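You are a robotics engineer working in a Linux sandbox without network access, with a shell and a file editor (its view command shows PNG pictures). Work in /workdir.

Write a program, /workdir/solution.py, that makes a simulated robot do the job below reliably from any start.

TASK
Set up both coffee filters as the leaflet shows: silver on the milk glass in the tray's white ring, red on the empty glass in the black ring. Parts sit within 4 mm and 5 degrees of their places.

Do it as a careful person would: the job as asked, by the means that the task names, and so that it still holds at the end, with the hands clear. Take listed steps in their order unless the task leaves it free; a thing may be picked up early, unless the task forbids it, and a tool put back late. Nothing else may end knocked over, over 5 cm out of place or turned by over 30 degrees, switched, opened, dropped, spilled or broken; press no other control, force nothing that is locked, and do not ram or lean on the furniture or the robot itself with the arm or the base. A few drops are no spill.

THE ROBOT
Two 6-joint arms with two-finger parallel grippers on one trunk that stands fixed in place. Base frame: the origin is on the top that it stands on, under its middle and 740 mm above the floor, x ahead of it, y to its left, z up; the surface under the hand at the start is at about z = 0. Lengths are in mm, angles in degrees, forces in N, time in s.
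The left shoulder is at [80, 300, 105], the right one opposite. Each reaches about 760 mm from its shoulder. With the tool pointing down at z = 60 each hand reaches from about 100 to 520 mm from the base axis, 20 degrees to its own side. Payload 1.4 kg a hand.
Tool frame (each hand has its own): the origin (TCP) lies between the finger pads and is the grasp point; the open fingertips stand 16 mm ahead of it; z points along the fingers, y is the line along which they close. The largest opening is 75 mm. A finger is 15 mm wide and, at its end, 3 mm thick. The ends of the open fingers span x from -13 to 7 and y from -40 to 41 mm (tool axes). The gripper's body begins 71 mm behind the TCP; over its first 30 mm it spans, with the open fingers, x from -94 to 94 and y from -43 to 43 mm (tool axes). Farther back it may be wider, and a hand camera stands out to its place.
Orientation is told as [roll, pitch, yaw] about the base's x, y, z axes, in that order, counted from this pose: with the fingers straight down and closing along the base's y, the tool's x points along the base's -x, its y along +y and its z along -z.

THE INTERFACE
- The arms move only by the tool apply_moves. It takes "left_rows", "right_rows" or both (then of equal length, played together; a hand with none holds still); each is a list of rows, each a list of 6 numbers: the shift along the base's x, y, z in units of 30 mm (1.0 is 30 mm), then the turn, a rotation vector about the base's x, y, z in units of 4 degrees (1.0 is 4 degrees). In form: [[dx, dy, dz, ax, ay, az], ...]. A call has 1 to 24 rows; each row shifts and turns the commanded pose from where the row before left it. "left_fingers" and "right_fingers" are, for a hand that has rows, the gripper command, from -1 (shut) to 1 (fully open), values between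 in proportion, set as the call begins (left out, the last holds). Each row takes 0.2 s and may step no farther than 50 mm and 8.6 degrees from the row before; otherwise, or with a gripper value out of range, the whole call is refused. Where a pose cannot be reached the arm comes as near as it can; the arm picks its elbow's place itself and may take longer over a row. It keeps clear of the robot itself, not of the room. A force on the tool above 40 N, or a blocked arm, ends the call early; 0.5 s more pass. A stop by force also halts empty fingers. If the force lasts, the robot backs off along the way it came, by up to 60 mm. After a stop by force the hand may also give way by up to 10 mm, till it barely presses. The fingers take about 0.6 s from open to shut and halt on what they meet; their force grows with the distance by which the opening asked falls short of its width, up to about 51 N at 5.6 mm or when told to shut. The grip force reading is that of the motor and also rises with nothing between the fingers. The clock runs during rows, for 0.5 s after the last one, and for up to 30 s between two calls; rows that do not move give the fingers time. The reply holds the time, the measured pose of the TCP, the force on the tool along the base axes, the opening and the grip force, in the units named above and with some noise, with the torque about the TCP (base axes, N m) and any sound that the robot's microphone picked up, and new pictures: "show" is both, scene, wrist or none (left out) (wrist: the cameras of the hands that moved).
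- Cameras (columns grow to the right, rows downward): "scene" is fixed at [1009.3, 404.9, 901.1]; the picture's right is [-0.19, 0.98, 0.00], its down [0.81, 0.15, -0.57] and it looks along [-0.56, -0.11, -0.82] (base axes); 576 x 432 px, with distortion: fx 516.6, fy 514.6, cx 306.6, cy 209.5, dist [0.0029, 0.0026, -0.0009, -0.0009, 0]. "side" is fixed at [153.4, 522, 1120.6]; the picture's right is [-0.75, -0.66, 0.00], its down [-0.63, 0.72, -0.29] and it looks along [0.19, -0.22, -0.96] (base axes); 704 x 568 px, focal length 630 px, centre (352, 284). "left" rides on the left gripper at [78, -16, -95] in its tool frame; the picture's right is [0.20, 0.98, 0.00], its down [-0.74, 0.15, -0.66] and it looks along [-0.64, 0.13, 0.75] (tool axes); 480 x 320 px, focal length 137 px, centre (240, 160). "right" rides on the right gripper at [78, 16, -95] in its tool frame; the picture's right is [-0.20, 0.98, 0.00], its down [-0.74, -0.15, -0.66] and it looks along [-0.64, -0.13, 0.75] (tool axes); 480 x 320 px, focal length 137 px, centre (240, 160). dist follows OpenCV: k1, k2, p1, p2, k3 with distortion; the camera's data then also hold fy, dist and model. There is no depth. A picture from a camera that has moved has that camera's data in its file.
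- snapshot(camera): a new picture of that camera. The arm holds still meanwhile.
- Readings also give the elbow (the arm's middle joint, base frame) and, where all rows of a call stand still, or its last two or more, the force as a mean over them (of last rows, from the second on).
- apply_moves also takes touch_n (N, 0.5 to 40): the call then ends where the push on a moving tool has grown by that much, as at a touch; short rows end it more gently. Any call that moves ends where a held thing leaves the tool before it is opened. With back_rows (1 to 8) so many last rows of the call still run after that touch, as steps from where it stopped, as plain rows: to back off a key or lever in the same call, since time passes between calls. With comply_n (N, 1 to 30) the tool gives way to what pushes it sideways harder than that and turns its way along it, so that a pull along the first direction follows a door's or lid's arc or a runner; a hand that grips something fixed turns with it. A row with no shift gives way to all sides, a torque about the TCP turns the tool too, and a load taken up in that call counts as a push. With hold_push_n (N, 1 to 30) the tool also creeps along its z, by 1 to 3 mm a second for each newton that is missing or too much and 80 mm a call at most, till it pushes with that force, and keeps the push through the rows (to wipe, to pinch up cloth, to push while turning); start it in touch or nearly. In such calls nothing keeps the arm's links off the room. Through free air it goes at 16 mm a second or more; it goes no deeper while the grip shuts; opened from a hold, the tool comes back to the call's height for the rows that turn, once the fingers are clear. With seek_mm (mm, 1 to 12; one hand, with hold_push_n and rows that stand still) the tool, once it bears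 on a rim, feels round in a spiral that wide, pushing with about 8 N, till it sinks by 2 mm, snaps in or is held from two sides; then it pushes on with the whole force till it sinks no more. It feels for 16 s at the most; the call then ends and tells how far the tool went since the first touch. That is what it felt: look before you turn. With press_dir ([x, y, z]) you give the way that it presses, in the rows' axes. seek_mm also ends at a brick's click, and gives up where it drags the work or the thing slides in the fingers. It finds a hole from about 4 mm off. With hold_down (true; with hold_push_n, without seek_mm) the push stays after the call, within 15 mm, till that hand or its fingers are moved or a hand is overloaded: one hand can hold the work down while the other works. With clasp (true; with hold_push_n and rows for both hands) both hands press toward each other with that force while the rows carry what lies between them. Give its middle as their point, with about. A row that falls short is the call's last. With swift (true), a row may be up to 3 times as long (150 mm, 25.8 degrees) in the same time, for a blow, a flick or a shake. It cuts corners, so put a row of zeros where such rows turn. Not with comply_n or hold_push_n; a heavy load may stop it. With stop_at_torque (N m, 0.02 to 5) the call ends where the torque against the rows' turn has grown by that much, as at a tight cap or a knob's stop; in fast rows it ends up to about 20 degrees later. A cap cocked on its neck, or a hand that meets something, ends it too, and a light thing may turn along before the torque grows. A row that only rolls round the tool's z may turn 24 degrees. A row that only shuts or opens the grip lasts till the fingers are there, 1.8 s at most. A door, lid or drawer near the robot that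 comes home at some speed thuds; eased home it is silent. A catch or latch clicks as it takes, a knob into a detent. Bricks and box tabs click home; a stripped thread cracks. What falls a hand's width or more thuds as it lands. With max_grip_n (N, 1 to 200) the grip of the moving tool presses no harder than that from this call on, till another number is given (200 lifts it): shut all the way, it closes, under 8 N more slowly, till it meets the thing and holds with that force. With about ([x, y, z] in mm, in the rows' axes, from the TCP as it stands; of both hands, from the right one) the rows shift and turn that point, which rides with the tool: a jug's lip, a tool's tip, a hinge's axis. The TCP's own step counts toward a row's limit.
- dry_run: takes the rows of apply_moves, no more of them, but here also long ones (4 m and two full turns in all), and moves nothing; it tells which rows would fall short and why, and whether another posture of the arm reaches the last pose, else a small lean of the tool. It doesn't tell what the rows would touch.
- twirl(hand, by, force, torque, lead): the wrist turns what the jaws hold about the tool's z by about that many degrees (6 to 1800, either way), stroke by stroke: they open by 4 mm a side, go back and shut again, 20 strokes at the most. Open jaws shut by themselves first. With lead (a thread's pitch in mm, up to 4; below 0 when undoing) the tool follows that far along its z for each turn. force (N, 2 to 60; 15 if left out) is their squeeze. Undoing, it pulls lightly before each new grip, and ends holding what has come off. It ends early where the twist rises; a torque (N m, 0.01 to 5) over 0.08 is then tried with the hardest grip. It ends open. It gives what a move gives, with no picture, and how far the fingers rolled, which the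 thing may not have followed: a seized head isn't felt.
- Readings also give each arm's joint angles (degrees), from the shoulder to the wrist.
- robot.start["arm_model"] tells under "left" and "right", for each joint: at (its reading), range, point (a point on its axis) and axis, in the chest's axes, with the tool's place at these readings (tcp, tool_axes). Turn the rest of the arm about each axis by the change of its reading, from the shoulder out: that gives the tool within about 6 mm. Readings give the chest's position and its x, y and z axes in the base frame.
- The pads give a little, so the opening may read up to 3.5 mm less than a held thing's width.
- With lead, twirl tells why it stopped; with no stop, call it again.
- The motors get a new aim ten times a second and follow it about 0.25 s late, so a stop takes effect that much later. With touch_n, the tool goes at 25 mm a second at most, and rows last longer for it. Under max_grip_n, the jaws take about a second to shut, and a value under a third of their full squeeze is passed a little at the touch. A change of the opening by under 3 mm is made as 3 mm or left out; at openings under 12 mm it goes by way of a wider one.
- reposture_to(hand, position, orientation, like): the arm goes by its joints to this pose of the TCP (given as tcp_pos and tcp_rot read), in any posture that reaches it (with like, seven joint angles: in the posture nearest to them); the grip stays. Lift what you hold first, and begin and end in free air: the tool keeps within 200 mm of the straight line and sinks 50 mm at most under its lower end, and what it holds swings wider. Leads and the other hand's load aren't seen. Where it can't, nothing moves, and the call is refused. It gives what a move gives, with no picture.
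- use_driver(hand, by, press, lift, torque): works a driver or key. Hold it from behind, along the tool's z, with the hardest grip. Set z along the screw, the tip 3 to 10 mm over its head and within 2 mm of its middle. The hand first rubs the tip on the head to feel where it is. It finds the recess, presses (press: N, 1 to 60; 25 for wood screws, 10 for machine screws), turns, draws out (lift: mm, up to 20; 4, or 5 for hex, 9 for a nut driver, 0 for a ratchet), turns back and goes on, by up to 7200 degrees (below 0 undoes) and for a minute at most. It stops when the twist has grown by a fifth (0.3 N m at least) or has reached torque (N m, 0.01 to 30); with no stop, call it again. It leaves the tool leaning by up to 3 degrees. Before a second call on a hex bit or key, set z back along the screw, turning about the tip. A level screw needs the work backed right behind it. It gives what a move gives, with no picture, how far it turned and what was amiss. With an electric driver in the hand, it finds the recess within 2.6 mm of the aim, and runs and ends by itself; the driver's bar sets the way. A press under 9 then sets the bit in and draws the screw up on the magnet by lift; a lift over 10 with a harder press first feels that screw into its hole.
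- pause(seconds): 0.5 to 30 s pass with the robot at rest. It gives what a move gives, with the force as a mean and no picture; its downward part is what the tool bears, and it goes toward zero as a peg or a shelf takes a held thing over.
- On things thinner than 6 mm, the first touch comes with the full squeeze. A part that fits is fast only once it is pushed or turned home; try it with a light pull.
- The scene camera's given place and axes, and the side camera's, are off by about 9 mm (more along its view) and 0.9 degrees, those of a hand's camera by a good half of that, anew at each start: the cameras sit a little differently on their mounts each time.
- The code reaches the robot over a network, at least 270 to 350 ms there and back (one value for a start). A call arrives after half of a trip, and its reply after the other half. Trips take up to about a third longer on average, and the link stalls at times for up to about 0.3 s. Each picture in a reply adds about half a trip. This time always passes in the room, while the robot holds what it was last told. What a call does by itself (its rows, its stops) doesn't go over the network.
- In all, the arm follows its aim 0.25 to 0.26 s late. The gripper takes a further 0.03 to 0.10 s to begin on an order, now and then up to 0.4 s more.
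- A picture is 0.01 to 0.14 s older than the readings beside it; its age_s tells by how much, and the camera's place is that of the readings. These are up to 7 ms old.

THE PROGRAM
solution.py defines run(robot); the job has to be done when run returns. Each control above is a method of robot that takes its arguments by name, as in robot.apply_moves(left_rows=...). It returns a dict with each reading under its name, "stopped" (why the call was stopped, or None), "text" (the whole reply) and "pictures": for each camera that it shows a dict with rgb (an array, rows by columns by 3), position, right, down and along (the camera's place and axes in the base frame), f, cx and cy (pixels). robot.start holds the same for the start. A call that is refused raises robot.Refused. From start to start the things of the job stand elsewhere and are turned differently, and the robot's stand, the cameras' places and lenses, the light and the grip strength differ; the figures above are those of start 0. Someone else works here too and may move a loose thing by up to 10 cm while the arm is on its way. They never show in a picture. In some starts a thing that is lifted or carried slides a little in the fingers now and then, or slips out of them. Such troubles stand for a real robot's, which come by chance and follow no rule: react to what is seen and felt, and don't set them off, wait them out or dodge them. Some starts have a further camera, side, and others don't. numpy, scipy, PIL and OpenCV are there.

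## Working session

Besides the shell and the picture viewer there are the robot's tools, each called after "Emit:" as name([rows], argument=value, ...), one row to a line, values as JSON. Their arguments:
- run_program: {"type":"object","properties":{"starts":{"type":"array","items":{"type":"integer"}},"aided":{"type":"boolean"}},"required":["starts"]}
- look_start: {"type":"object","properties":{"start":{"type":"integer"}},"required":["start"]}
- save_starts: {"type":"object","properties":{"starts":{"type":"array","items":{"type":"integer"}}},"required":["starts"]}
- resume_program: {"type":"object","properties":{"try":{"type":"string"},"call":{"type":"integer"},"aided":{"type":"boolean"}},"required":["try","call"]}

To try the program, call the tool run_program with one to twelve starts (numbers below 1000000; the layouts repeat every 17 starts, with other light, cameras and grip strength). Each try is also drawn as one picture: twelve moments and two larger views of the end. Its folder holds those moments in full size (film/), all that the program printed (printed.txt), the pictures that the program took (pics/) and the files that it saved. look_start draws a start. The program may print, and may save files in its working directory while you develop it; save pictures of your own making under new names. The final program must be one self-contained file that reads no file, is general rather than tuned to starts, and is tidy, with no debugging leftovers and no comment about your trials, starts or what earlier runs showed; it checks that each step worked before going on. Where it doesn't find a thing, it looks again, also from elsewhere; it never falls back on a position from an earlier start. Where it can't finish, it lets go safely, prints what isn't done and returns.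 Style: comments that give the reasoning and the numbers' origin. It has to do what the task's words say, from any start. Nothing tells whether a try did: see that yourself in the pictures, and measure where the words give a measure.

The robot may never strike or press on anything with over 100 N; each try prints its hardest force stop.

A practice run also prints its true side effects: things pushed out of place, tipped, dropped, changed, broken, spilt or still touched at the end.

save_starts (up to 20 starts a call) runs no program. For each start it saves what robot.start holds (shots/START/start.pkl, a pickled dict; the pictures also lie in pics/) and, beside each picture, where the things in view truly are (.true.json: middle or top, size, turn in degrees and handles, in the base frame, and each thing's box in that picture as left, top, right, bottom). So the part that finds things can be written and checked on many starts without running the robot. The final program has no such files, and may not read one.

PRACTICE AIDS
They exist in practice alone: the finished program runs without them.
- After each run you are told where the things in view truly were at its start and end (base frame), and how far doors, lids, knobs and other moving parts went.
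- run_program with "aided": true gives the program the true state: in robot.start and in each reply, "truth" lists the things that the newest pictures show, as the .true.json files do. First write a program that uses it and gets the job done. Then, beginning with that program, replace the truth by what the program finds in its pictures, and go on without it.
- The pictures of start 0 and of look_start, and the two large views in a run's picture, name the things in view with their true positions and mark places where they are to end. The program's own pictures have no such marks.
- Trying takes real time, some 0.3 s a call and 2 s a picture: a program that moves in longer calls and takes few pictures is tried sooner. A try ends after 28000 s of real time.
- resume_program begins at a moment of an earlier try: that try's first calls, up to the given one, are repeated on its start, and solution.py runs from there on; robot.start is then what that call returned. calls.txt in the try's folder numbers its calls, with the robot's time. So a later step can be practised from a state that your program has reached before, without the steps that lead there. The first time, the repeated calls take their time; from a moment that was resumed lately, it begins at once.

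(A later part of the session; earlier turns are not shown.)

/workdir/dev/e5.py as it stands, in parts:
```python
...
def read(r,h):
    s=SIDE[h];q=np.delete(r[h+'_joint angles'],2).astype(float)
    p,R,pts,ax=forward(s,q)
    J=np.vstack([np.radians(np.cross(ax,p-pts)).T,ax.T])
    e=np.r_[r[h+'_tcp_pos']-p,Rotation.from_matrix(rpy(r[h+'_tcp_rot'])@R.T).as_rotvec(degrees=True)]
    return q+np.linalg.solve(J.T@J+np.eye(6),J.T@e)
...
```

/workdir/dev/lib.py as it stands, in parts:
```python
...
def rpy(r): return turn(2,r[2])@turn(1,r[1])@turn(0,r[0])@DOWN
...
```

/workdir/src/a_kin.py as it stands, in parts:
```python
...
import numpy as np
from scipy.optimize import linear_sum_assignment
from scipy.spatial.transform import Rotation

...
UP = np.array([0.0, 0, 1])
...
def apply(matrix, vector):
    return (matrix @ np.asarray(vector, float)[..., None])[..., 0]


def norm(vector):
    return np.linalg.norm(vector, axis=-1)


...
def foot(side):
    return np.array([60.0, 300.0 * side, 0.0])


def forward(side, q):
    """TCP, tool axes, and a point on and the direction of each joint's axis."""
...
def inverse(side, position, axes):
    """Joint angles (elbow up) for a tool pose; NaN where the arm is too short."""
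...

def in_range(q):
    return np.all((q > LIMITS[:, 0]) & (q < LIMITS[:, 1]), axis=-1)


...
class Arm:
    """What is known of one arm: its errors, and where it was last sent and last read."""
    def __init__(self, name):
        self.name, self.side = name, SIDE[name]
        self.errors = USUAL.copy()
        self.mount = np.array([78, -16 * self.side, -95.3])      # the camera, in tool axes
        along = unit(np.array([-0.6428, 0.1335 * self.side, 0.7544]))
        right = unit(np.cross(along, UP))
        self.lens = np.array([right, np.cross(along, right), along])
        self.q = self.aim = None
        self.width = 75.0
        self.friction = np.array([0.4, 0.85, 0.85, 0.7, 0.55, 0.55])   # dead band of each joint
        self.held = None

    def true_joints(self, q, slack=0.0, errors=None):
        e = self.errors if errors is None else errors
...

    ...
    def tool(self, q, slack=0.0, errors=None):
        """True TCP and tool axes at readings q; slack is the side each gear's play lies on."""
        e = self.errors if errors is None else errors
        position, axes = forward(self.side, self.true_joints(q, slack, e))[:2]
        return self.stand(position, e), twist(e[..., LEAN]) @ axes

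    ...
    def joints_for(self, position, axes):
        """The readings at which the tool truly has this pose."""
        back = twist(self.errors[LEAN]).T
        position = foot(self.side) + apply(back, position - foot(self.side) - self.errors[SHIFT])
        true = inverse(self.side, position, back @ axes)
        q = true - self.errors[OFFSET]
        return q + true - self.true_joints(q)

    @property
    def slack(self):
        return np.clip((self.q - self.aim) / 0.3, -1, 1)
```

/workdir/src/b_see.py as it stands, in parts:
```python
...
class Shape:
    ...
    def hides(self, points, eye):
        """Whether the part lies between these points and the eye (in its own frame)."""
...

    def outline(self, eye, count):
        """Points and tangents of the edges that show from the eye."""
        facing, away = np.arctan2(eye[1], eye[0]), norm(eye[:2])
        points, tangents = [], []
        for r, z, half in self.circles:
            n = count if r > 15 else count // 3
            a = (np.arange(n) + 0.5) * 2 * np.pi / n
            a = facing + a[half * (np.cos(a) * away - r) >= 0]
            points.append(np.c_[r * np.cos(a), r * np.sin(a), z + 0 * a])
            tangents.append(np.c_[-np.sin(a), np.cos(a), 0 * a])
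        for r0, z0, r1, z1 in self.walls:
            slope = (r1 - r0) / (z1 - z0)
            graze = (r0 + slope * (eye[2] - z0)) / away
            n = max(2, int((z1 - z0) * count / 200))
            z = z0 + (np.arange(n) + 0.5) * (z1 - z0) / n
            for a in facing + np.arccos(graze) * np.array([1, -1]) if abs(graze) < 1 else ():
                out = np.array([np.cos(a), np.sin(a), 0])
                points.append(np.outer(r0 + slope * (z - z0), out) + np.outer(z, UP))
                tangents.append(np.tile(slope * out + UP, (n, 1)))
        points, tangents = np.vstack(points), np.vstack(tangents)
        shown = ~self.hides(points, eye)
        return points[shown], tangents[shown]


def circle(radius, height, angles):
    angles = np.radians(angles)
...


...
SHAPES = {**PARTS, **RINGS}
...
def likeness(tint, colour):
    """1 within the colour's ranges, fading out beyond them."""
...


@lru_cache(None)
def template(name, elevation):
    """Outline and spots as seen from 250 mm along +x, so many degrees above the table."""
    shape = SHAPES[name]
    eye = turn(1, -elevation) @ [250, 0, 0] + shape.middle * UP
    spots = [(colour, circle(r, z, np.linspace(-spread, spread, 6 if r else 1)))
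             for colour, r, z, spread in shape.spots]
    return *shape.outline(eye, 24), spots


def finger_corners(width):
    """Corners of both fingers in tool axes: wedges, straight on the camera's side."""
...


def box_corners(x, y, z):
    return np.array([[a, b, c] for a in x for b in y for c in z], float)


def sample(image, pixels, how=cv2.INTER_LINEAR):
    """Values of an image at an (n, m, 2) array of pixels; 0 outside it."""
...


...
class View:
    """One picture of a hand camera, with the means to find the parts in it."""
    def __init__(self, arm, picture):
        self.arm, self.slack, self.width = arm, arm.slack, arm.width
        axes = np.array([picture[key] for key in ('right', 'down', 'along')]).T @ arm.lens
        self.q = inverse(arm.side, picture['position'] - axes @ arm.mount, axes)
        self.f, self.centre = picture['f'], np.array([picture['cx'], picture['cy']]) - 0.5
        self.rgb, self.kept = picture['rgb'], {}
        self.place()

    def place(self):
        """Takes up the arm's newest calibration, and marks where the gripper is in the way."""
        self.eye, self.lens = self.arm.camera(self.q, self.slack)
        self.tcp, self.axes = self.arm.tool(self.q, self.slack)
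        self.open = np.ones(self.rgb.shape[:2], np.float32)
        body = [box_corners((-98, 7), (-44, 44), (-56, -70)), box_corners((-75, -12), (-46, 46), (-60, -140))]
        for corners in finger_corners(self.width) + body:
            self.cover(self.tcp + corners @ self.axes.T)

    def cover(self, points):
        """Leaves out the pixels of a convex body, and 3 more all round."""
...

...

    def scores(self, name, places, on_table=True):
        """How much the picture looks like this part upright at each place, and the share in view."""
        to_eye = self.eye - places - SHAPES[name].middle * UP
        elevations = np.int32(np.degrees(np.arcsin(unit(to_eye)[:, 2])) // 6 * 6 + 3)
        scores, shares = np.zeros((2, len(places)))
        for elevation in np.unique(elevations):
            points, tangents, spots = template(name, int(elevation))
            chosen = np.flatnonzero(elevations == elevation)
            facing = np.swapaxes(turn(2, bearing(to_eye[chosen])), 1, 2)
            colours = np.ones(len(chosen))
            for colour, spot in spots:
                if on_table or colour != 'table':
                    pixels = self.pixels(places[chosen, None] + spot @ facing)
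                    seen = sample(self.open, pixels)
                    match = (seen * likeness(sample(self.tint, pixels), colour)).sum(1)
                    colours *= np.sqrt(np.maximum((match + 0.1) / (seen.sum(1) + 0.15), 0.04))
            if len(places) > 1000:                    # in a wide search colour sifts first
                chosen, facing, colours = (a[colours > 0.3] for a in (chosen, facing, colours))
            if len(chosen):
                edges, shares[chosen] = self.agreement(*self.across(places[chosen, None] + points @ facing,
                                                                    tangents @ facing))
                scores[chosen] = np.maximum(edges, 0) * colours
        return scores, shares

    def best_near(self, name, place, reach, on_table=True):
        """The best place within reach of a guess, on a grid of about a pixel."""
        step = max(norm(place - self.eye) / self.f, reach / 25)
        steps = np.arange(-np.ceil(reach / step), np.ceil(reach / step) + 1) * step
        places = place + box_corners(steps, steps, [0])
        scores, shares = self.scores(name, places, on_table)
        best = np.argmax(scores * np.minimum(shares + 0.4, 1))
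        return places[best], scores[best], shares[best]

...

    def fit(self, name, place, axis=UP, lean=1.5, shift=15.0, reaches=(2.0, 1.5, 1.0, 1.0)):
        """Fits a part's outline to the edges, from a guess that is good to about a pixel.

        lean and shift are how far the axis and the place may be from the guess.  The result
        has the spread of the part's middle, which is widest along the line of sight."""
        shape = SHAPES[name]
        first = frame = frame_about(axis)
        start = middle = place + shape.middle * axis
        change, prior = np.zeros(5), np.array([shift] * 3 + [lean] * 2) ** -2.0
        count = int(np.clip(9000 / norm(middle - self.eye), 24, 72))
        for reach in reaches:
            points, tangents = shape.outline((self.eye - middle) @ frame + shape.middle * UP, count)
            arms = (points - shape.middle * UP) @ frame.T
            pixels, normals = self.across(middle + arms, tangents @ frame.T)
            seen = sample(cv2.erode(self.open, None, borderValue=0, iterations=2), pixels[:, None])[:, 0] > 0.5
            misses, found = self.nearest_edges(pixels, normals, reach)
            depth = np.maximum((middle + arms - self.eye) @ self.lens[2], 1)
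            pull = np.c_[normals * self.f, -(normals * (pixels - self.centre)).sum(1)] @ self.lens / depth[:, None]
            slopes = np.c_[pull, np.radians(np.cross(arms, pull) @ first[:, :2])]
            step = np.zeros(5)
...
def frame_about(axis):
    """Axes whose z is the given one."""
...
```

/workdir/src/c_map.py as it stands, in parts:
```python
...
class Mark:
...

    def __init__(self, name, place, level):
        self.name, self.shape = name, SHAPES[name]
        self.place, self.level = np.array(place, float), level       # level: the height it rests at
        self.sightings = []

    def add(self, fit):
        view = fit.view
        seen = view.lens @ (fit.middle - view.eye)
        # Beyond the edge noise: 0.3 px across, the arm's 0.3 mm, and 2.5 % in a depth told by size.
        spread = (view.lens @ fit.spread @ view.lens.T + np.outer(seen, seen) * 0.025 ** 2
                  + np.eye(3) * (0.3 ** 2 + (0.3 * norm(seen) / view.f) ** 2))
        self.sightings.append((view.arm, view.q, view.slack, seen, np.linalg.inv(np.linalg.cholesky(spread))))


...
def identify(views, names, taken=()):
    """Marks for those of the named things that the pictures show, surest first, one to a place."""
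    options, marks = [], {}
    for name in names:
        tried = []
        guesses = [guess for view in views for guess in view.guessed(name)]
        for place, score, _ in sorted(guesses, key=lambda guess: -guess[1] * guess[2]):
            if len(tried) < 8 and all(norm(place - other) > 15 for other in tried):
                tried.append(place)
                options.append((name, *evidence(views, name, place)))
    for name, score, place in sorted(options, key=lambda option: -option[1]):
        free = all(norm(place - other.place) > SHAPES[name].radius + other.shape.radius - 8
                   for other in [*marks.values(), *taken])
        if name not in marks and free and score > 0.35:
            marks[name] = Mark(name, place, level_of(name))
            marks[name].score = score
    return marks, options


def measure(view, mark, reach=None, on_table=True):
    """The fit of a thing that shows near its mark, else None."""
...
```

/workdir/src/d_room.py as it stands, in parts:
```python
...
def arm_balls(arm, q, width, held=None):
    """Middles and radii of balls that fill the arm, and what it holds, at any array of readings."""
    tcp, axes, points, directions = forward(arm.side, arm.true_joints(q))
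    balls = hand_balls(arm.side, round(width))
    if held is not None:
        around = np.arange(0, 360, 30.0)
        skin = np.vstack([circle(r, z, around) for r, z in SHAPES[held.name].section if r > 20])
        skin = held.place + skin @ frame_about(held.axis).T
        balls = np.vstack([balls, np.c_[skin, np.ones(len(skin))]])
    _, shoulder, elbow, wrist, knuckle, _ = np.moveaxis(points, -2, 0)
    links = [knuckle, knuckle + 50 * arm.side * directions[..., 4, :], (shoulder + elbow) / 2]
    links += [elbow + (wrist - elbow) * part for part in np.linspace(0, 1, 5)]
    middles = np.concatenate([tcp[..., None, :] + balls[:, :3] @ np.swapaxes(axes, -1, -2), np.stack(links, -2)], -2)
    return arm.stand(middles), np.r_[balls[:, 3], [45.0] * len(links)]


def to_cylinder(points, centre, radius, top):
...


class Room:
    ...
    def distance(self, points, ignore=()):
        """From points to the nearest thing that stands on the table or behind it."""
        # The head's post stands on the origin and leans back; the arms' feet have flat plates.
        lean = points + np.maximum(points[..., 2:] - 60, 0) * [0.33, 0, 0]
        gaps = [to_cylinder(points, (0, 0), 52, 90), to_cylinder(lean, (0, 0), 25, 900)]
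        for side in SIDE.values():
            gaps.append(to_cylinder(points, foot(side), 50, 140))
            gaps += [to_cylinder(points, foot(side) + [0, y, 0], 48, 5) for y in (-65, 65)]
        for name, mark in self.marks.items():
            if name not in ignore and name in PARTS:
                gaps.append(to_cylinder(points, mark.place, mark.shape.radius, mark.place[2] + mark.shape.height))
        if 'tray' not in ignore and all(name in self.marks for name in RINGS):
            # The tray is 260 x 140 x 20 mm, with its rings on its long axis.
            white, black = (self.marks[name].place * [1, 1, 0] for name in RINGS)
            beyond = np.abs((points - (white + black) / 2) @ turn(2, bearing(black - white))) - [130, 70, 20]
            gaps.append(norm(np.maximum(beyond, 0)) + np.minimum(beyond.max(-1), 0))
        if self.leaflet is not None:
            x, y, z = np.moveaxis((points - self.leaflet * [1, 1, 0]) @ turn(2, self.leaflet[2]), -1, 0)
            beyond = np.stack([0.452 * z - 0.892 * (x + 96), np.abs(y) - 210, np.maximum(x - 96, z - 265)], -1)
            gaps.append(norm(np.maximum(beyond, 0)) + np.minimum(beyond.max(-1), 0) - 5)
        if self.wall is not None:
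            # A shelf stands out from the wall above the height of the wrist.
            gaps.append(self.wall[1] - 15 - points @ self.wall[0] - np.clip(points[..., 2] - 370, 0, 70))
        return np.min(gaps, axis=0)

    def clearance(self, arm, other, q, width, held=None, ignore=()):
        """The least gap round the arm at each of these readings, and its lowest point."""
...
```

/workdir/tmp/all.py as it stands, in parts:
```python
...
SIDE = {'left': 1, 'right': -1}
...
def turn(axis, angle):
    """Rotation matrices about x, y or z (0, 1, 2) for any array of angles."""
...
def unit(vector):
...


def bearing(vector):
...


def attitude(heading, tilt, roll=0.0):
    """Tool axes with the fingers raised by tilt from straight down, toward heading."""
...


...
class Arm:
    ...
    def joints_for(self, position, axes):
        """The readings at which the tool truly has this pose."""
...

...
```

View /workdir/tmp/m.png

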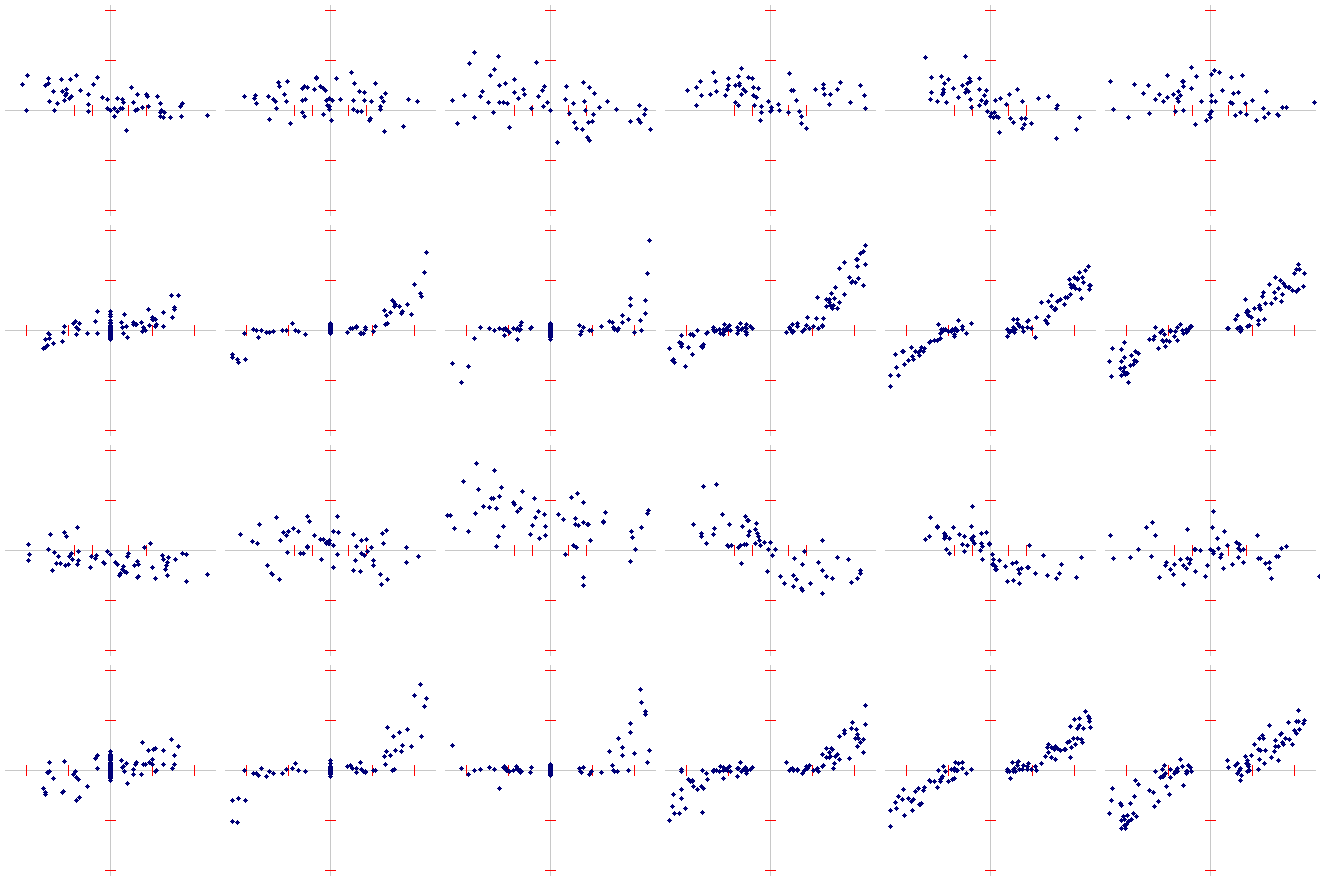

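```bash
cd /workdir
python3 - <<'EOF'
import re
p='/workdir/src/a_kin.py';s=open(p).read()
s=s.replace("from scipy.optimize import linear_sum_assignment\n","from scipy.sparse.csgraph import dijkstra\n")
s=s.replace("""        self.q = self.aim = None
        self.width = 75.0
        self.friction = np.array([0.4, 0.85, 0.85, 0.7, 0.55, 0.55])   # dead band of each joint
        self.held = None
""","""        self.q = self.aim = self.width = self.held = self.table = None
        self.slack = np.zeros(6)                                 # the side each gear's play lies on
        # A joint comes to rest short of its aim: by this much either way, about this middle.
        self.friction, self.bias = np.array([0.45, 0.85, 0.95, 0.85, 0.7, 0.6]), np.zeros(6)
""")
s=s.replace('"""True TCP and tool axes at readings q; slack is the side each gear\'s play lies on."""','"""True TCP and tool axes at readings q."""')
s=s[:s.index("    @property\n    def slack")]
s=s.replace("return q + true - self.true_joints(q)","return q + true - self.true_joints(q)")
s+='''    def point(self, q, point):
        """Where a point given in tool axes truly is."""
        position, axes = self.tool(q, self.slack)
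        return position + apply(axes, point)

    def raised(self, q, point, height):
        """The readings with the point that much higher by the shoulder alone."""
        lever = norm((self.point(q, point) - foot(self.side))[..., :2]) - 20
        return q - np.degrees(height / lever)[..., None] * np.eye(6)[1]

    def steered(self, q, point, target):
        """The readings that bring the point to the target by the shoulder, which lowers it, and
        the two wrist joints that swing it; what these cannot do is left undone."""
        joints = np.eye(6)[[1, 3, 4]]
        for _ in range(3):
            here = self.point(q, point)
            slopes = (self.point(q + 0.01 * joints, point) - here) / 0.01
            q = q + np.linalg.solve(slopes @ slopes.T + 0.3 * np.eye(3), slopes @ (target - here)) @ joints
        return q
'''
open(p,'w').write(s)

p='/workdir/src/b_see.py';s=open(p).read()
s=s.replace('''    def outline(self, eye, count):
        """Points and tangents of the edges that show from the eye."""''','''    def outline(self, eye, count, sunk=None):
        """Points and tangents of the edges that show from the eye, with the part sunk so far
        into another."""''')
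s=s.replace("shown = ~self.hides(points, eye)","shown = ~self.hides(points, eye) & (points[:, 2] >= (sunk or 0))")
s=s.replace('''def template(name, elevation):''','''def template(name, elevation, sunk):''')
s=s.replace('''             for colour, r, z, spread in shape.spots]
    return *shape.outline(eye, 24), spots''','''             for colour, r, z, spread in shape.spots if sunk is None or colour != 'table']
    return *shape.outline(eye, 24, sunk), spots''')
s=s.replace("def scores(self, name, places, on_table=True):","def scores(self, name, places, sunk=None):")
s=s.replace("template(name, int(elevation))","template(name, int(elevation), sunk)")
s=s.replace('''                if on_table or colour != 'table':
                    pixels = self.pixels(places[chosen, None] + spot @ facing)
                    seen = sample(self.open, pixels)
                    match = (seen * likeness(sample(self.tint, pixels), colour)).sum(1)
                    colours *= np.sqrt(np.maximum((match + 0.1) / (seen.sum(1) + 0.15), 0.04))
''','''                pixels = self.pixels(places[chosen, None] + spot @ facing)
                seen = sample(self.open, pixels)
                match = (seen * likeness(sample(self.tint, pixels), colour)).sum(1)
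                colours *= np.sqrt(np.maximum((match + 0.1) / (seen.sum(1) + 0.15), 0.04))
''')
s=s.replace("def best_near(self, name, place, reach, on_table=True):","def best_near(self, name, place, reach, sunk=None):")
s=s.replace("self.scores(name, places, on_table)","self.scores(name, places, sunk)")
s=s.replace("def fit(self, name, place, axis=UP, lean=1.5,","def fit(self, name, place, axis=UP, sunk=None, lean=1.5,")
s=s.replace("+ shape.middle * UP, count)","+ shape.middle * UP, count, sunk)")
s=s.replace('''        axes = np.array([picture[key] for key in ('right', 'down', 'along')]).T @ arm.lens
        self.q = inverse(arm.side, picture['position'] - axes @ arm.mount, axes)
''','''        axes = np.array([picture[key] for key in ('right', 'down', 'along')]).T @ arm.lens
        self.q = refined(arm.side, arm.q, picture['position'] - axes @ arm.mount, axes, 0.005)
''')
open(p,'w').write(s)

p='/workdir/src/a_kin.py';s=open(p).read()
s=s.replace('''def in_range(q):''','''def refined(side, q, position, axes, coarse):
    """Joint readings are rounded to 0.1 degrees; a reading of the tool's pose, with its axes
    rounded to coarse degrees and its place to 0.1 mm, adds what was lost."""
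    tcp, tool, points, directions = forward(side, q)
    weights = np.repeat([1, 0.1 / coarse], 3)
    slopes = np.c_[np.radians(np.cross(directions, tcp - points)), directions] * weights
    misses = np.r_[position - tcp, Rotation.from_matrix(axes @ tool.T).as_rotvec(degrees=True)] * weights
    return q + np.linalg.solve(slopes @ slopes.T + np.eye(6), slopes @ misses)


def in_range(q):''')
open(p,'w').write(s)
EOF
cat > tmp/t.py <<'EOF'
exec(open('/workdir/dev/lib.py').read())
np.set_printoptions(precision=6)
L=pickle.load(open('runs/006_start0/log.pkl','rb'));D=[]
for tag,k,r in L:
    if tag=='view':
        for h,p in r['pictures'].items():
            a=Arm(h);axes=np.array([p[k] for k in('right','down','along')]).T@a.lens
            q=np.delete(r[h+'_joint angles'],2);q1=refined(a.side,q,np.array(r[h+'_tcp_pos']),rpy(r[h+'_tcp_rot']),.1);q2=refined(a.side,q1,p['position']-axes@a.mount,axes,.005)
            D.append(np.r_[q1-q,q2-q1,forward(a.side,q2)[0]-r[h+'_tcp_pos']])
print(p['right'],p['position']);print(np.mean(D,0).round(3),np.std(D,0).round(3))
EOF
python3 tmp/t.py
```

```text
[0.4503 0.891  0.0579] [ 256.3 -335.3  312.3]
[-0.    -0.002 -0.005  0.001  0.003  0.008  0.063  0.047 -0.052  0.002  0.012  0.039  0.159  0.417  0.006] [0.027 0.037 0.026 0.036 0.021 0.02  0.119 0.105 0.12  0.059 0.077 0.079 0.283 0.356 0.268]
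```

```bash
cd /workdir && cat > tmp/t.py <<'EOF'
exec(open('/workdir/dev/lib.py').read())
np.set_printoptions(precision=3)
for s in range(0,9,2):
  L=pickle.load(open(f'runs/006_start{s}/log.pkl','rb'))
  for hh in SIDE:
    D=[]
    for tag,k,r in L:
        if tag=='view' and hh in r['pictures']:
            h=hh;p=r['pictures'][h];a=Arm(h);R=rpy(r[h+'_tcp_rot']);C=np.array([p[k] for k in('right','down','along')])
            D.append(np.r_[R.T@(p['position']-r[h+'_tcp_pos']),Rotation.from_matrix(a.lens.T@C@R).as_rotvec(degrees=True)])
    print(s,hh,np.mean(D,0),np.std(D,0))
EOF
python3 tmp/t.py
```

```text
0 left [ 77.972 -15.869 -95.058  -0.044   0.001   0.01 ] [0.231 0.234 0.144 0.035 0.056 0.022]
0 right [ 77.543  16.612 -95.472  -0.036   0.005   0.068] [0.494 0.366 0.199 0.039 0.05  0.028]
2 left [ 77.92  -16.401 -95.11    0.027  -0.032   0.019] [0.225 0.177 0.156 0.047 0.027 0.028]
2 right [ 78.091  16.284 -95.674   0.004  -0.027   0.048] [0.316 0.476 0.201 0.038 0.03  0.033]
4 left [ 77.783 -15.752 -95.022   0.007  -0.001   0.055] [0.353 0.239 0.193 0.052 0.031 0.024]
4 right [ 77.121  16.503 -95.618   0.01   -0.011   0.096] [0.418 0.558 0.289 0.032 0.032 0.029]
6 left [ 77.973 -16.206 -95.067  -0.019   0.013  -0.08 ] [0.244 0.248 0.172 0.04  0.028 0.031]
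6 right [ 78.14   16.227 -95.674  -0.013   0.012  -0.033] [0.247 0.435 0.184 0.034 0.026 0.026]
8 left [ 77.761 -16.471 -95.125  -0.065   0.011   0.019] [0.335 0.246 0.129 0.042 0.077 0.031]
8 right [ 78.204  15.734 -95.893  -0.06    0.004   0.058] [0.459 0.634 0.17  0.056 0.078 0.022]
```

```bash
cd /workdir && python3 - <<'EOF'
p='/workdir/src/b_see.py';s=open(p).read()
old=s[s.index("        self.arm, self.slack, self.width = arm, arm.slack, arm.width"):s.index("        self.f, self.centre")]
s=s.replace(old,"        self.arm, self.q, self.slack, self.width = arm, arm.q, arm.slack, arm.width\n")
open(p,'w').write(s)
p='/workdir/src/a_kin.py';s=open(p).read()
old=s[s.index("def refined("):s.index("def in_range")]
s=s.replace(old,'''def refined(side, q, position, axes):
    """Joint readings are rounded to 0.1 degrees; the reading of the tool's pose adds what was lost."""
    tcp, tool, points, directions = forward(side, q)
    slopes = np.c_[np.radians(np.cross(directions, tcp - points)), directions]
    misses = np.r_[position - tcp, Rotation.from_matrix(axes @ tool.T).as_rotvec(degrees=True)]
    return q + np.linalg.solve(slopes @ slopes.T + np.eye(6), slopes @ misses)


''')
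open(p,'w').write(s)
EOF
sed -n 95,185p src/a_kin.py; grep -n "sunk\|on_table" src/*.py
```

```text
        -side * np.radians(swing), lift, elbow, pitch + np.pi - lift - elbow,
        np.pi / 2 - side * np.arcsin(np.clip(m[..., 1, 2], -1, 1)),
        side * np.arctan2(m[..., 1, 0], m[..., 1, 1])], -1))


def refined(side, q, position, axes):
    """Joint readings are rounded to 0.1 degrees; the reading of the tool's pose adds what was lost."""
    tcp, tool, points, directions = forward(side, q)
    slopes = np.c_[np.radians(np.cross(directions, tcp - points)), directions]
    misses = np.r_[position - tcp, Rotation.from_matrix(axes @ tool.T).as_rotvec(degrees=True)]
    return q + np.linalg.solve(slopes @ slopes.T + np.eye(6), slopes @ misses)


def in_range(q):
    return np.all((q > LIMITS[:, 0]) & (q < LIMITS[:, 1]), axis=-1)


def gravity_load(side, q):
    """Torque of the links' weights about each joint (N m), from rough link masses (kg)."""
    _, tool, points, axes = forward(side, q)
    p = np.moveaxis(points, -2, 0)
    links = [((p[1] + p[2]) / 2, 1.47), ((p[2] + p[3]) / 2, 0.98), (0.3 * p[3] + 0.7 * p[4], 0.47),
             (p[4] + 20 * tool[..., 2], 0.4), (p[4] + 75 * tool[..., 2], 0.5)]
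    load = np.zeros(np.shape(q))
    for last, (centre, mass) in enumerate(links, 1):
        torque = np.cross(centre[..., None, :] - points, [0, 0, -9.81e-3 * mass])
        load[..., :last + 1] += (torque * axes).sum(-1)[..., :last + 1]
    return load


# The readings come from the motors, so the true pose differs from them.  The difference is
# described by the numbers below, which are fitted to the pictures while the job is done.
# Each row: what it is, its usual value and its spread, both measured on this kind of arm.
OFFSET, SHIFT, LEAN = slice(0, 6), slice(6, 9), slice(9, 12)
CAMERA_SHIFT, CAMERA_TURN, SAG, PLAY = slice(12, 15), slice(15, 18), slice(18, 24), slice(24, 30)
USUAL, SPREAD = np.hstack([
    [[0] * 6, [0.5, 0.6, 0.6, 3, 2.5, 2.5]],                            # zero of each joint
    [[0] * 3, [15] * 3],                                                # place of the foot
    [[0, -0.9, 0], [0.4, 0.4, 0.3]],                                    # lean of the foot
    [[0] * 3, [4] * 3],                                                 # camera on its mount
    [[0] * 3, [0.4] * 3],
    [[0, 0.05, 0.04, 0.4, 0.3, 0], [0.001, 0.03, 0.03, 0.2, 0.2, 0.001]],   # degrees per N m
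    [[0.15, 0.03, 0.02, 0.02, 0.06, 0.07], [0.07, 0.03, 0.03, 0.04, 0.05, 0.05]]])  # gear play


class Arm:
    """What is known of one arm: its errors, and where it was last sent and last read."""

    def __init__(self, name):
        self.name, self.side = name, SIDE[name]
        self.errors = USUAL.copy()
        self.mount = np.array([78, -16 * self.side, -95.3])      # the camera, in tool axes
        along = unit(np.array([-0.6428, 0.1335 * self.side, 0.7544]))
        right = unit(np.cross(along, UP))
        self.lens = np.array([right, np.cross(along, right), along])
        self.q = self.aim = self.width = self.held = self.table = None
        self.slack = np.zeros(6)                                 # the side each gear's play lies on
        # A joint comes to rest short of its aim: by this much either way, about this middle.
        self.friction, self.bias = np.array([0.45, 0.85, 0.95, 0.85, 0.7, 0.6]), np.zeros(6)

    def true_joints(self, q, slack=0.0, errors=None):
        e = self.errors if errors is None else errors
        return q + e[..., OFFSET] + e[..., SAG] * gravity_load(self.side, q) + e[..., PLAY] * slack

    def stand(self, points, errors=None):
        """Moves points from where the foot is said to stand to where it does."""
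        e = self.errors if errors is None else errors
        return foot(self.side) + e[..., SHIFT] + apply(twist(e[..., LEAN]), points - foot(self.side))

    def tool(self, q, slack=0.0, errors=None):
        """True TCP and tool axes at readings q."""
        e = self.errors if errors is None else errors
        position, axes = forward(self.side, self.true_joints(q, slack, e))[:2]
        return self.stand(position, e), twist(e[..., LEAN]) @ axes

    def camera(self, q, slack=0.0, errors=None):
        """True place of the camera, and its right, down and along as rows."""
        e = self.errors if errors is None else errors
        position, axes = self.tool(q, slack, e)
        lens = self.lens @ np.swapaxes(axes @ twist(e[..., CAMERA_TURN]), -1, -2)
        return position + apply(axes, self.mount + e[..., CAMERA_SHIFT]), lens

    def joints_for(self, position, axes):
        """The readings at which the tool truly has this pose."""
        back = twist(self.errors[LEAN]).T
        position = foot(self.side) + apply(back, position - foot(self.side) - self.errors[SHIFT])
        true = inverse(self.side, position, back @ axes)
        q = true - self.errors[OFFSET]
        return q + true - self.true_joints(q)

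    def point(self, q, point):
src/b_see.py:30:    def outline(self, eye, count, sunk=None):
src/b_see.py:31:        """Points and tangents of the edges that show from the eye, with the part sunk so far
src/b_see.py:51:        shown = ~self.hides(points, eye) & (points[:, 2] >= (sunk or 0))
src/b_see.py:114:def template(name, elevation, sunk):
src/b_see.py:119:             for colour, r, z, spread in shape.spots if sunk is None or colour != 'table']
src/b_see.py:120:    return *shape.outline(eye, 24, sunk), spots
src/b_see.py:214:    def scores(self, name, places, sunk=None):
src/b_see.py:220:            points, tangents, spots = template(name, int(elevation), sunk)
src/b_see.py:237:    def best_near(self, name, place, reach, sunk=None):
src/b_see.py:242:        scores, shares = self.scores(name, places, sunk)
src/b_see.py:282:    def fit(self, name, place, axis=UP, sunk=None, lean=1.5, shift=15.0, reaches=(2.0, 1.5, 1.0, 1.0)):
src/b_see.py:293:            points, tangents = shape.outline((self.eye - middle) @ frame + shape.middle * UP, count, sunk)
src/c_map.py:108:def measure(view, mark, reach=None, on_table=True):
src/c_map.py:113:    place, score, share = view.best_near(mark.name, mark.place, reach or 2 + distance / 70, on_table)
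```

```bash
cd /workdir && python3 - <<'EOF'
p='/workdir/src/b_see.py';s=open(p).read()
s=s.replace('''    def place(self):
        """Takes up the arm's newest calibration, and marks where the gripper is in the way."""''','''    def place(self, held=None):
        """Takes up the arm's newest calibration, and marks where the hand and its load are in the way."""''')
s=s.replace('''        for corners in finger_corners(self.width) + body:
            self.cover(self.tcp + corners @ self.axes.T)
''','''        for corners in finger_corners(self.width) + body + ([skin(held)] if held else []):
            self.cover(self.tcp + corners @ self.axes.T)
        return self
''')
s=s.replace('''def box_corners(''','''def skin(held):
    """Points on the outside of a held part, in tool axes."""
    points = np.vstack([circle(r, z, np.arange(0, 360, 22.5)) for r, z in SHAPES[held.name].section if r > 20])
    return held.place + points @ frame_about(held.axis).T


def box_corners(''')
open(p,'w').write(s)

p='/workdir/src/c_map.py';s=open(p).read()
s=s.replace('''    def __init__(self, name, place, level):
        self.name, self.shape = name, SHAPES[name]
        self.place, self.level = np.array(place, float), level       # level: the height it rests at
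        self.sightings = []

    def add(self, fit):
        view = fit.view
        seen = view.lens @ (fit.middle - view.eye)
        # Beyond the edge noise: 0.3 px across, the arm's 0.3 mm, and 2.5 % in a depth told by size.
        spread = (view.lens @ fit.spread @ view.lens.T + np.outer(seen, seen) * 0.025 ** 2
                  + np.eye(3) * (0.3 ** 2 + (0.3 * norm(seen) / view.f) ** 2))
        self.sightings.append((view.arm, view.q, view.slack, seen, np.linalg.inv(np.linalg.cholesky(spread))))
''','''    def __init__(self, name, place, level, sunk=None):
        self.name, self.shape, self.place = name, SHAPES[name], np.array(place, float)
        self.level, self.sunk = level, sunk        # the height it rests at, and how deep in its seat
        self.sightings = []

    def add(self, fit):
        view = fit.view
        seen = view.lens @ (fit.middle - view.eye)
        # Beyond the edge noise: 0.3 px across, the arm's 0.3 mm, and 2.5 % in a depth told by size.
        spread = (view.lens @ fit.spread @ view.lens.T + np.outer(seen, seen) * 0.025 ** 2
                  + np.eye(3) * (0.3 ** 2 + (0.3 * norm(seen) / view.f) ** 2))
        self.sightings.append((view.arm, view.q, view.slack, seen, np.linalg.inv(np.linalg.cholesky(spread))))


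def fused(fit, place, spreads):
    """The best estimate from a fit and from an expected place with its spreads along x, y and z."""
    sight = fit.middle - fit.view.eye
    expected, measured = np.diag(np.square(spreads)), fit.spread + np.outer(sight, sight) * 0.012 ** 2
    upright = fit.middle - SHAPES[fit.name].middle * UP
    return place + expected @ np.linalg.solve(expected + measured, upright - place)
''')
s=s.replace("            marks[name].score = score\n    return marks, options","            marks[name].score = score  # DEV\n    return marks")
old=s[s.index("def measure("):]
s=s.replace(old,'''def measure(view, mark, reach=2.0, share=0.6):
    """The fit of a thing if that share of it shows within reach of its mark, else None."""
    distance = norm(mark.place - view.eye)
    if distance > 520 or view.scores(mark.name, mark.place[None], mark.sunk)[1] < share - 0.1:
        return None
    place, score, shown = view.best_near(mark.name, mark.place, reach + distance / 70, mark.sunk)
    if score < 0.4 or shown < share:
        log('  no', mark.name, 'score', score, 'shown', shown, 'dist', distance) if share < 0.6 else 0  # DEV
        return None
    fit = view.fit(mark.name, place, sunk=mark.sunk)
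    return fit if fit.quality > 0.45 else None
''')
open(p,'w').write(s)

p='/workdir/src/d_room.py';s=open(p).read()
old=s[s.index("    if held is not None:\n        around"):s.index("    _, shoulder, elbow")]
s=s.replace(old,'''    if held:
        balls = np.vstack([balls, np.insert(skin(held), 3, 1.0, axis=1)])
''')
s=s.replace("gaps.append(to_cylinder(points, foot(side), 50, 140))","gaps.append(to_cylinder(points, foot(side), 62, 128))")
s=s.replace("to_cylinder(lean, (0, 0), 25, 900)","to_cylinder(lean, (0, 0), 32, 900)")
s=s.replace("        # The head's post stands on the origin and leans back; the arms' feet have flat plates.\n","        # The head's post stands on the origin and leans back; the arms' feet have flat plates.\n        # Their radii include the distance that the robot keeps from itself.\n")
s+='''
    def route(self, arm, other, goal, chance):
        """Joint readings to pass on the way to goal, or None: the cheapest path through random
        poses, where narrow gaps and low flight cost extra.  Legs are tested only when needed."""
        ends = np.array([arm.q, goal])
        tcp, axes = arm.tool(ends)
        out = tcp - foot(arm.side)
        azimuths, count = bearing(out), 240
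        # Turning the tool about the vertical alone keeps what it holds upright.
        which, azimuth = chance.integers(2, size=count), chance.uniform(azimuths.min() - 20, azimuths.max() + 20, count)
        turned = turn(2, azimuth - azimuths[which] + chance.normal(0, 20, count)) @ axes[which]
        if not arm.held:
            turned[::3] = attitude(azimuth[::3], 25)
        radius, height = chance.uniform([170, 130], [max(400, *norm(out[:, :2])), 280], (count, 2)).T
        spots = foot(arm.side) + apply(turn(2, azimuth), np.c_[radius, 0 * radius, height])
        rises = box_corners([0, -0.06], [0], [30, 60, 100, 140])
        above = tcp[:, None] + out[:, None] * [1, 1, 0] * rises[:, :1] + rises * UP
        vias = np.vstack([arm.joints_for(spots, turned), arm.joints_for(above, axes[:, None]).reshape(-1, 6)])
        vias = vias[in_range(vias)]
        nodes = np.vstack([ends, vias[self.clearance(arm, other, vias, arm.width, arm.held)[0] > 12]])
        least = min(8, self.clearance(arm, other, ends, arm.width, arm.held)[0].min() - 3)
        lengths = norm((nodes[:, None] - nodes) * [6, 6, 5, 3, 2, 1.5]) + 1          # about mm at the tool
        costs, tested = lengths + 60, np.zeros(lengths.shape, bool)
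        for _ in range(400):
            before, path = dijkstra(costs, indices=0, return_predecessors=True)[1], [1]
            while path[0] > 0:
                path.insert(0, before[path[0]])
            legs = [leg for leg in zip(path, path[1:]) if not tested[leg]]
            if path[0] < 0 or not legs:
                return nodes[path[1:]] if path[0] == 0 else None
            for a, b in legs:
                q = np.linspace(nodes[a], nodes[b], int(lengths[a, b] / 15) + 3)
                gaps, lowest = self.clearance(arm, other, q, arm.width, arm.held)
                extra = (np.maximum(35 - gaps, 0) / 8) ** 2 + np.maximum(100 - lowest, 0) / 40
                if arm.held:
                    upright = (arm.tool(q)[1] @ arm.held.axis)[:, 2]
                    extra += 200 * np.maximum(upright[[0, -1]].min() - upright, 0)
                costs[a, b] = costs[a, b] + lengths[a, b] * extra.mean() if gaps.min() > least else np.inf
                tested[a, b] = True
        return None
'''
open(p,'w').write(s)
EOF
cat > src/e_move.py <<'EOF'


# ---------------------------------------------------------------------------------------
# Moving.  The joints stick and stop short of their aim, so each aim leads by the friction.
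# ---------------------------------------------------------------------------------------
class Setback(Exception):
    """A step did not go as planned; the job takes stock and tries it again."""


class Hands:
    def __init__(self, robot):
        self.robot, self.arms = robot, [Arm(name) for name in SIDE]
        self.read(robot.start)
        for arm in self.arms:
            arm.aim = arm.q

    def read(self, reply):
        for arm in self.arms:
            roll, pitch, yaw = reply[f'{arm.name}_tcp_rot']
            q = refined(arm.side, np.delete(reply[f'{arm.name}_joint angles'], 2),       # one angle is a dummy
                        reply[f'{arm.name}_tcp_pos'], turn(2, yaw) @ turn(1, pitch) @ turn(0, roll) @ DOWN)
            if arm.q is not None:
                arm.slack = np.clip(arm.slack - (q - arm.q) / 0.15, -1, 1)
            arm.q, arm.width = q, reply[f'{arm.name}_width']
        self.time = reply['time_s']  # DEV

    def play(self, arm, aims, opening=None, look=False):
        """Sends joint aims as rows; returns the hand camera's view if asked for."""
        position, axes = forward(arm.side, np.vstack([arm.aim, aims]))[:2]
        turns = Rotation.from_matrix(axes[1:] @ np.swapaxes(axes[:-1], 1, 2)).as_rotvec(degrees=True)
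        order = {f'{arm.name}_rows': np.c_[np.diff(position, axis=0) / 30, turns / 4].tolist()}
        if opening is not None:
            order[f'{arm.name}_fingers'] = float(np.clip(opening / 37.5 - 1, -1, 1))
        reply = self.robot.apply_moves(**order, show='wrist' if look else 'none')
        before = arm.q  # DEV
        self.read(reply)
        arm.aim = aims[-1]
        MOVES.append((self.time, arm.name, arm.held and arm.held.name, before, np.array(aims), arm.q, reply[f'{arm.name}_contact_force']))  # DEV
        if reply['stopped'] or 'out of reach' in reply['text']:
            arm.aim = arm.q                          # the robot goes on from where it got to
            raise Setback(reply['stopped'] or 'the arm could not reach its aim')
        return View(arm, reply['pictures'][arm.name]) if look else None

    def rest(self, arm, opening=None, look=False):
        """Stands still, for a picture or while the fingers move."""
        return self.play(arm, [arm.aim] * (1 if opening is None else 4), opening, look)

    def glide(self, arm, goal, look=False, free=True):
        """Goes to these readings, easing in and out.  What each joint then misses teaches its
        friction, unless the move may end in touch with something."""
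        start, pose = arm.q, forward(arm.side, np.linspace(arm.q, goal, 9))
        turned = Rotation.from_matrix(pose[1][1:] @ np.swapaxes(pose[1][:-1], 1, 2)).magnitude()
        # At most 32 mm and 6.5 degrees a row in the fastest part, well within what a row may do.
        rows = int(4 * np.pi * max(norm(np.diff(pose[0], axis=0)).max() / 32, np.degrees(turned).max() / 6.5)) + 3
        if rows > 21:
            self.glide(arm, (start + goal) / 2, free=free)
            return self.glide(arm, goal, look, free)
        way = np.sign(goal - start) * (np.abs(goal - start) > 0.05)
        eased = (1 - np.cos(np.pi * np.minimum(np.arange(1, rows + 3) / rows, 1))) / 2
        aims = start + np.outer(eased, goal - start) + arm.bias + way * arm.friction
        # The last aim lies in the middle of the dead band, where the joints do not creep on.
        view = self.play(arm, [*aims, goal + arm.bias], look=look)
        log('   glide', arm.name, rows, 'miss', arm.q - goal, 'mm', forward(arm.side, arm.q)[0] - pose[0][-1])  # DEV
        if free:
            miss = np.clip(goal - arm.q, -1, 1) * (np.abs(goal - start) > 0.7)
            arm.bias = arm.bias + 0.35 * miss
            arm.friction = np.clip(arm.friction + 0.12 * miss * way, 0.2, 1.8)
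        return view

    def line_up(self, arm, point, target, within):
        """Swings the wrist until the shoulder alone will bring the point to the target, and
        returns the readings for that.  An aim that is held for just one row moves a wrist joint
        by about 0.45 of what it has beyond the friction, and so in steps of 0.1 degrees."""
        wrist, urge = np.array([0, 0, 0, 1, 1, 0]), np.zeros(6)
        for _ in range(8):
            goal = arm.steered(arm.q, point, target)
            change, before = (goal - arm.q) * wrist, arm.q
            if norm(arm.point(goal - change, point) - arm.point(goal, point)) < within:
                break
            change = change * (np.abs(change) > 0.05)
            if np.abs(change).max() > 0.7:
                self.glide(arm, arm.q + change, free=False)
                continue
            pulse = np.sign(change) * (1.1 * arm.friction + 0.2 + urge) + change / 0.5
            self.play(arm, before + arm.bias + [pulse, change, change])
            urge = (urge + 0.2) * ((arm.q - before) * change < 0.4 * change ** 2)     # it stuck: urge it on
            log('   pulse', change[3:5], 'did', arm.q - before)  # DEV
        goal = arm.steered(arm.q, point, target)
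        return goal - (goal - arm.q) * wrist
EOF
cat > src/f_plan.py <<'EOF'


# ---------------------------------------------------------------------------------------
# Planning the grips.  The hand comes from above with the fingers closing level; as the parts
# are round, it may take a part from one side and set it down from another.
# ---------------------------------------------------------------------------------------
def kind(pads, height, width, opening, seat, level, depth):
    """pads: the point between the pads that comes to lie at this height of the part, which has
    this width there; seat: what takes it, at which level above its own underside, and how deep."""
    return SimpleNamespace(pads=np.array(pads, float), height=height, width=width, opening=opening,
                           seat=seat, level=level, depth=depth)


# In the leaflet's order.  A saucer's collar is only 9 mm high, so the very tips take it.
KINDS = {'glass': kind((0, 0, 0), 66, 56, 75, 'ring', 0, 10),
         'saucer': kind((2, 0, 14), 14.2, 59, 75, 'glass', 75, 7),
         'chamber': kind((0, 0, 0), 44, 50, 72, 'saucer', 8, 10),
         'tamper': kind((1, 0, 10), 32, 12, 36, 'chamber', 16.4, 35.6),
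         'lid': kind((1, 0, 10), 23, 14, 36, 'chamber', 45, 7)}
FILTERS = [{'ring': f'{ring} ring', 'glass': f'{filling} glass',
            **{part: f'{colour} {part}' for part in ('saucer', 'chamber', 'tamper', 'lid')}}
           for ring, filling, colour in (('white', 'milk', 'silver'), ('black', 'empty', 'red'))]
SWINGS = np.arange(-110, 111, 10.0)      # headings of the hand, from straight away from its foot
STEEP = 35                               # with more tilt the camera sees a seat too flat to aim by


def kind_of(name):
    return KINDS[name.split()[1]]


def gripped(name, axes):
    """How an upright part lies in the hand that takes it with these tool axes."""
    axis = axes.T @ UP
    return SimpleNamespace(name=name, axis=axis, place=kind_of(name).pads - kind_of(name).height * axis)


def headed(arm, place, axes):
    """These tool axes, turned about the vertical to each of the headings round a place."""
    return turn(2, bearing(place - foot(arm.side)) + SWINGS - bearing(-axes[:, 0] + axes[:, 2])) @ axes


class Planner:
    def __init__(self, room):
        self.room, self.failures = room, []

    def best(self, arm, name, axes, held, place, depth, ignore):
        """The best heading at which the hand has the part at this place, or None.  A part comes
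        straight down into a seat of that depth; on the table the hand comes in aslant."""
        axes = headed(arm, place, axes)
        tcp = place - apply(axes, held.place)
        away = (depth + 25) * UP + 0 * tcp if depth else 55 * unit(UP - axes[..., 2])
        q = arm.joints_for(tcp + np.multiply.outer([0, 0.5, 1], away), axes)
        usable = np.flatnonzero(in_range(q).all(0))
        if not len(usable):
            return None
        q, part = q[:, usable], kind_of(name)
        opening = min(part.opening, part.width + 12) if depth else part.opening
        gaps = np.minimum(self.room.clearance(arm, None, q, opening, None, ignore)[0].min(0),
                          self.room.clearance(arm, None, q[1:], part.width, held, ignore)[0].min(0))
        costs = np.where(gaps > 3, 40 / np.maximum(gaps, 3), np.inf) + (SWINGS[usable] / 50) ** 2
        for failed_arm, failed in self.failures:           # a second try comes from another side
            costs += 4 * (failed_arm is arm) * (np.abs(q[0] - failed).max(1) < 12)
        i = np.argmin(costs)
        if np.isfinite(costs[i]):
            return SimpleNamespace(arm=arm, axes=axes[usable[i]], at=q[0, i], hover=q[2, i], cost=costs[i], gap=gaps[i])
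        return None

    def picks(self, arm, mark, ignore):
        """The ways in which an arm can take a part, by tilt.  For small parts at the very end of
        the reach the camera would touch the table, unless the hand is rolled to lift it."""
        found = []
        for roll in (0, 8, 16, 24, 32):
            for tilt in np.arange(5, 76, 5) if roll == 0 else np.arange(55, 76, 2.5):
                axes = attitude(0, tilt, -roll * arm.side)
                pick = self.best(arm, mark.name, axes, gripped(mark.name, axes), mark.place, 0, ignore)
                if pick:
                    pick.tilt, pick.roll, pick.held = tilt, roll, gripped(mark.name, axes)
                    pick.cost += abs(tilt - 10) / 8
                    found.append(pick)
            if found or kind_of(mark.name).width > 20:
                break
        return found

    def free_spots(self, name, views):
        """Places that the pictures show to be bare table, with room for the part and a hand."""
        spots = box_corners(np.arange(100, 701, 25), np.arange(-750, 751, 25), [0])
        spots = spots[self.room.distance(spots, [name]) > SHAPES[name].radius + 30]
        around = spots[:, None] + circle(SHAPES[name].radius + 25, 0, np.arange(0, 360, 45))
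        table, seen = np.zeros((2, *around.shape[:2]))
        for view in views:
            pixels = view.pixels(around)
            shown = sample(view.open, pixels) * (norm(around - view.eye) < 600)
            table, seen = table + shown * likeness(sample(view.tint, pixels), 'table'), seen + shown
        return spots[(table > 0.5 * np.maximum(seen, 1)).all(1)]

    def transfer(self, arms, mark, seat, stack, views):
        """How to take a part, and where to set it down: in its seat if one arm can do that well,
        else on the table, nearer to an arm that can."""
        name, part = mark.name, kind_of(mark.name)
        ignore = [name] if mark.sunk is None else stack
        picks = [pick for arm in arms for pick in self.picks(arm, mark, ignore)]
        ways = [(pick, self.best(pick.arm, name, pick.axes, pick.held, seat, part.depth, stack))
                for pick in picks if pick.tilt <= STEEP]
        ways = [(pick.cost + put.cost, pick, put) for pick, put in ways if put]
        if ways:
            return (*min(ways, key=lambda way: way[0])[1:], None)
        server = min(arms, key=lambda arm: norm(seat - foot(arm.side)))

        def awkward(places):            # an arm takes a part best about 330 mm ahead of its foot
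            out = places - foot(server.side)
            return np.abs(norm(out) - 330) + np.maximum(np.abs(bearing(out) + 15 * server.side) - 45, 0) * 3

        spots = self.free_spots(name, views)
        spots = spots[norm(spots - mark.place) > 50]
        rank = awkward(spots) - 1.5 * np.minimum(self.room.distance(spots, [name]), 110)
        picks = sorted(picks, key=lambda pick: pick.cost)[:3]
        for spot in spots[np.argsort(rank)]:
            for pick in picks:
                put = self.best(pick.arm, name, pick.axes, pick.held, spot, 0, [name])
                if put and put.gap > min(pick.gap - 1, 10):
                    return pick, put, spot
        raise Setback(f'no arm can take the {name}')
EOF
```

```text
(no output)
```

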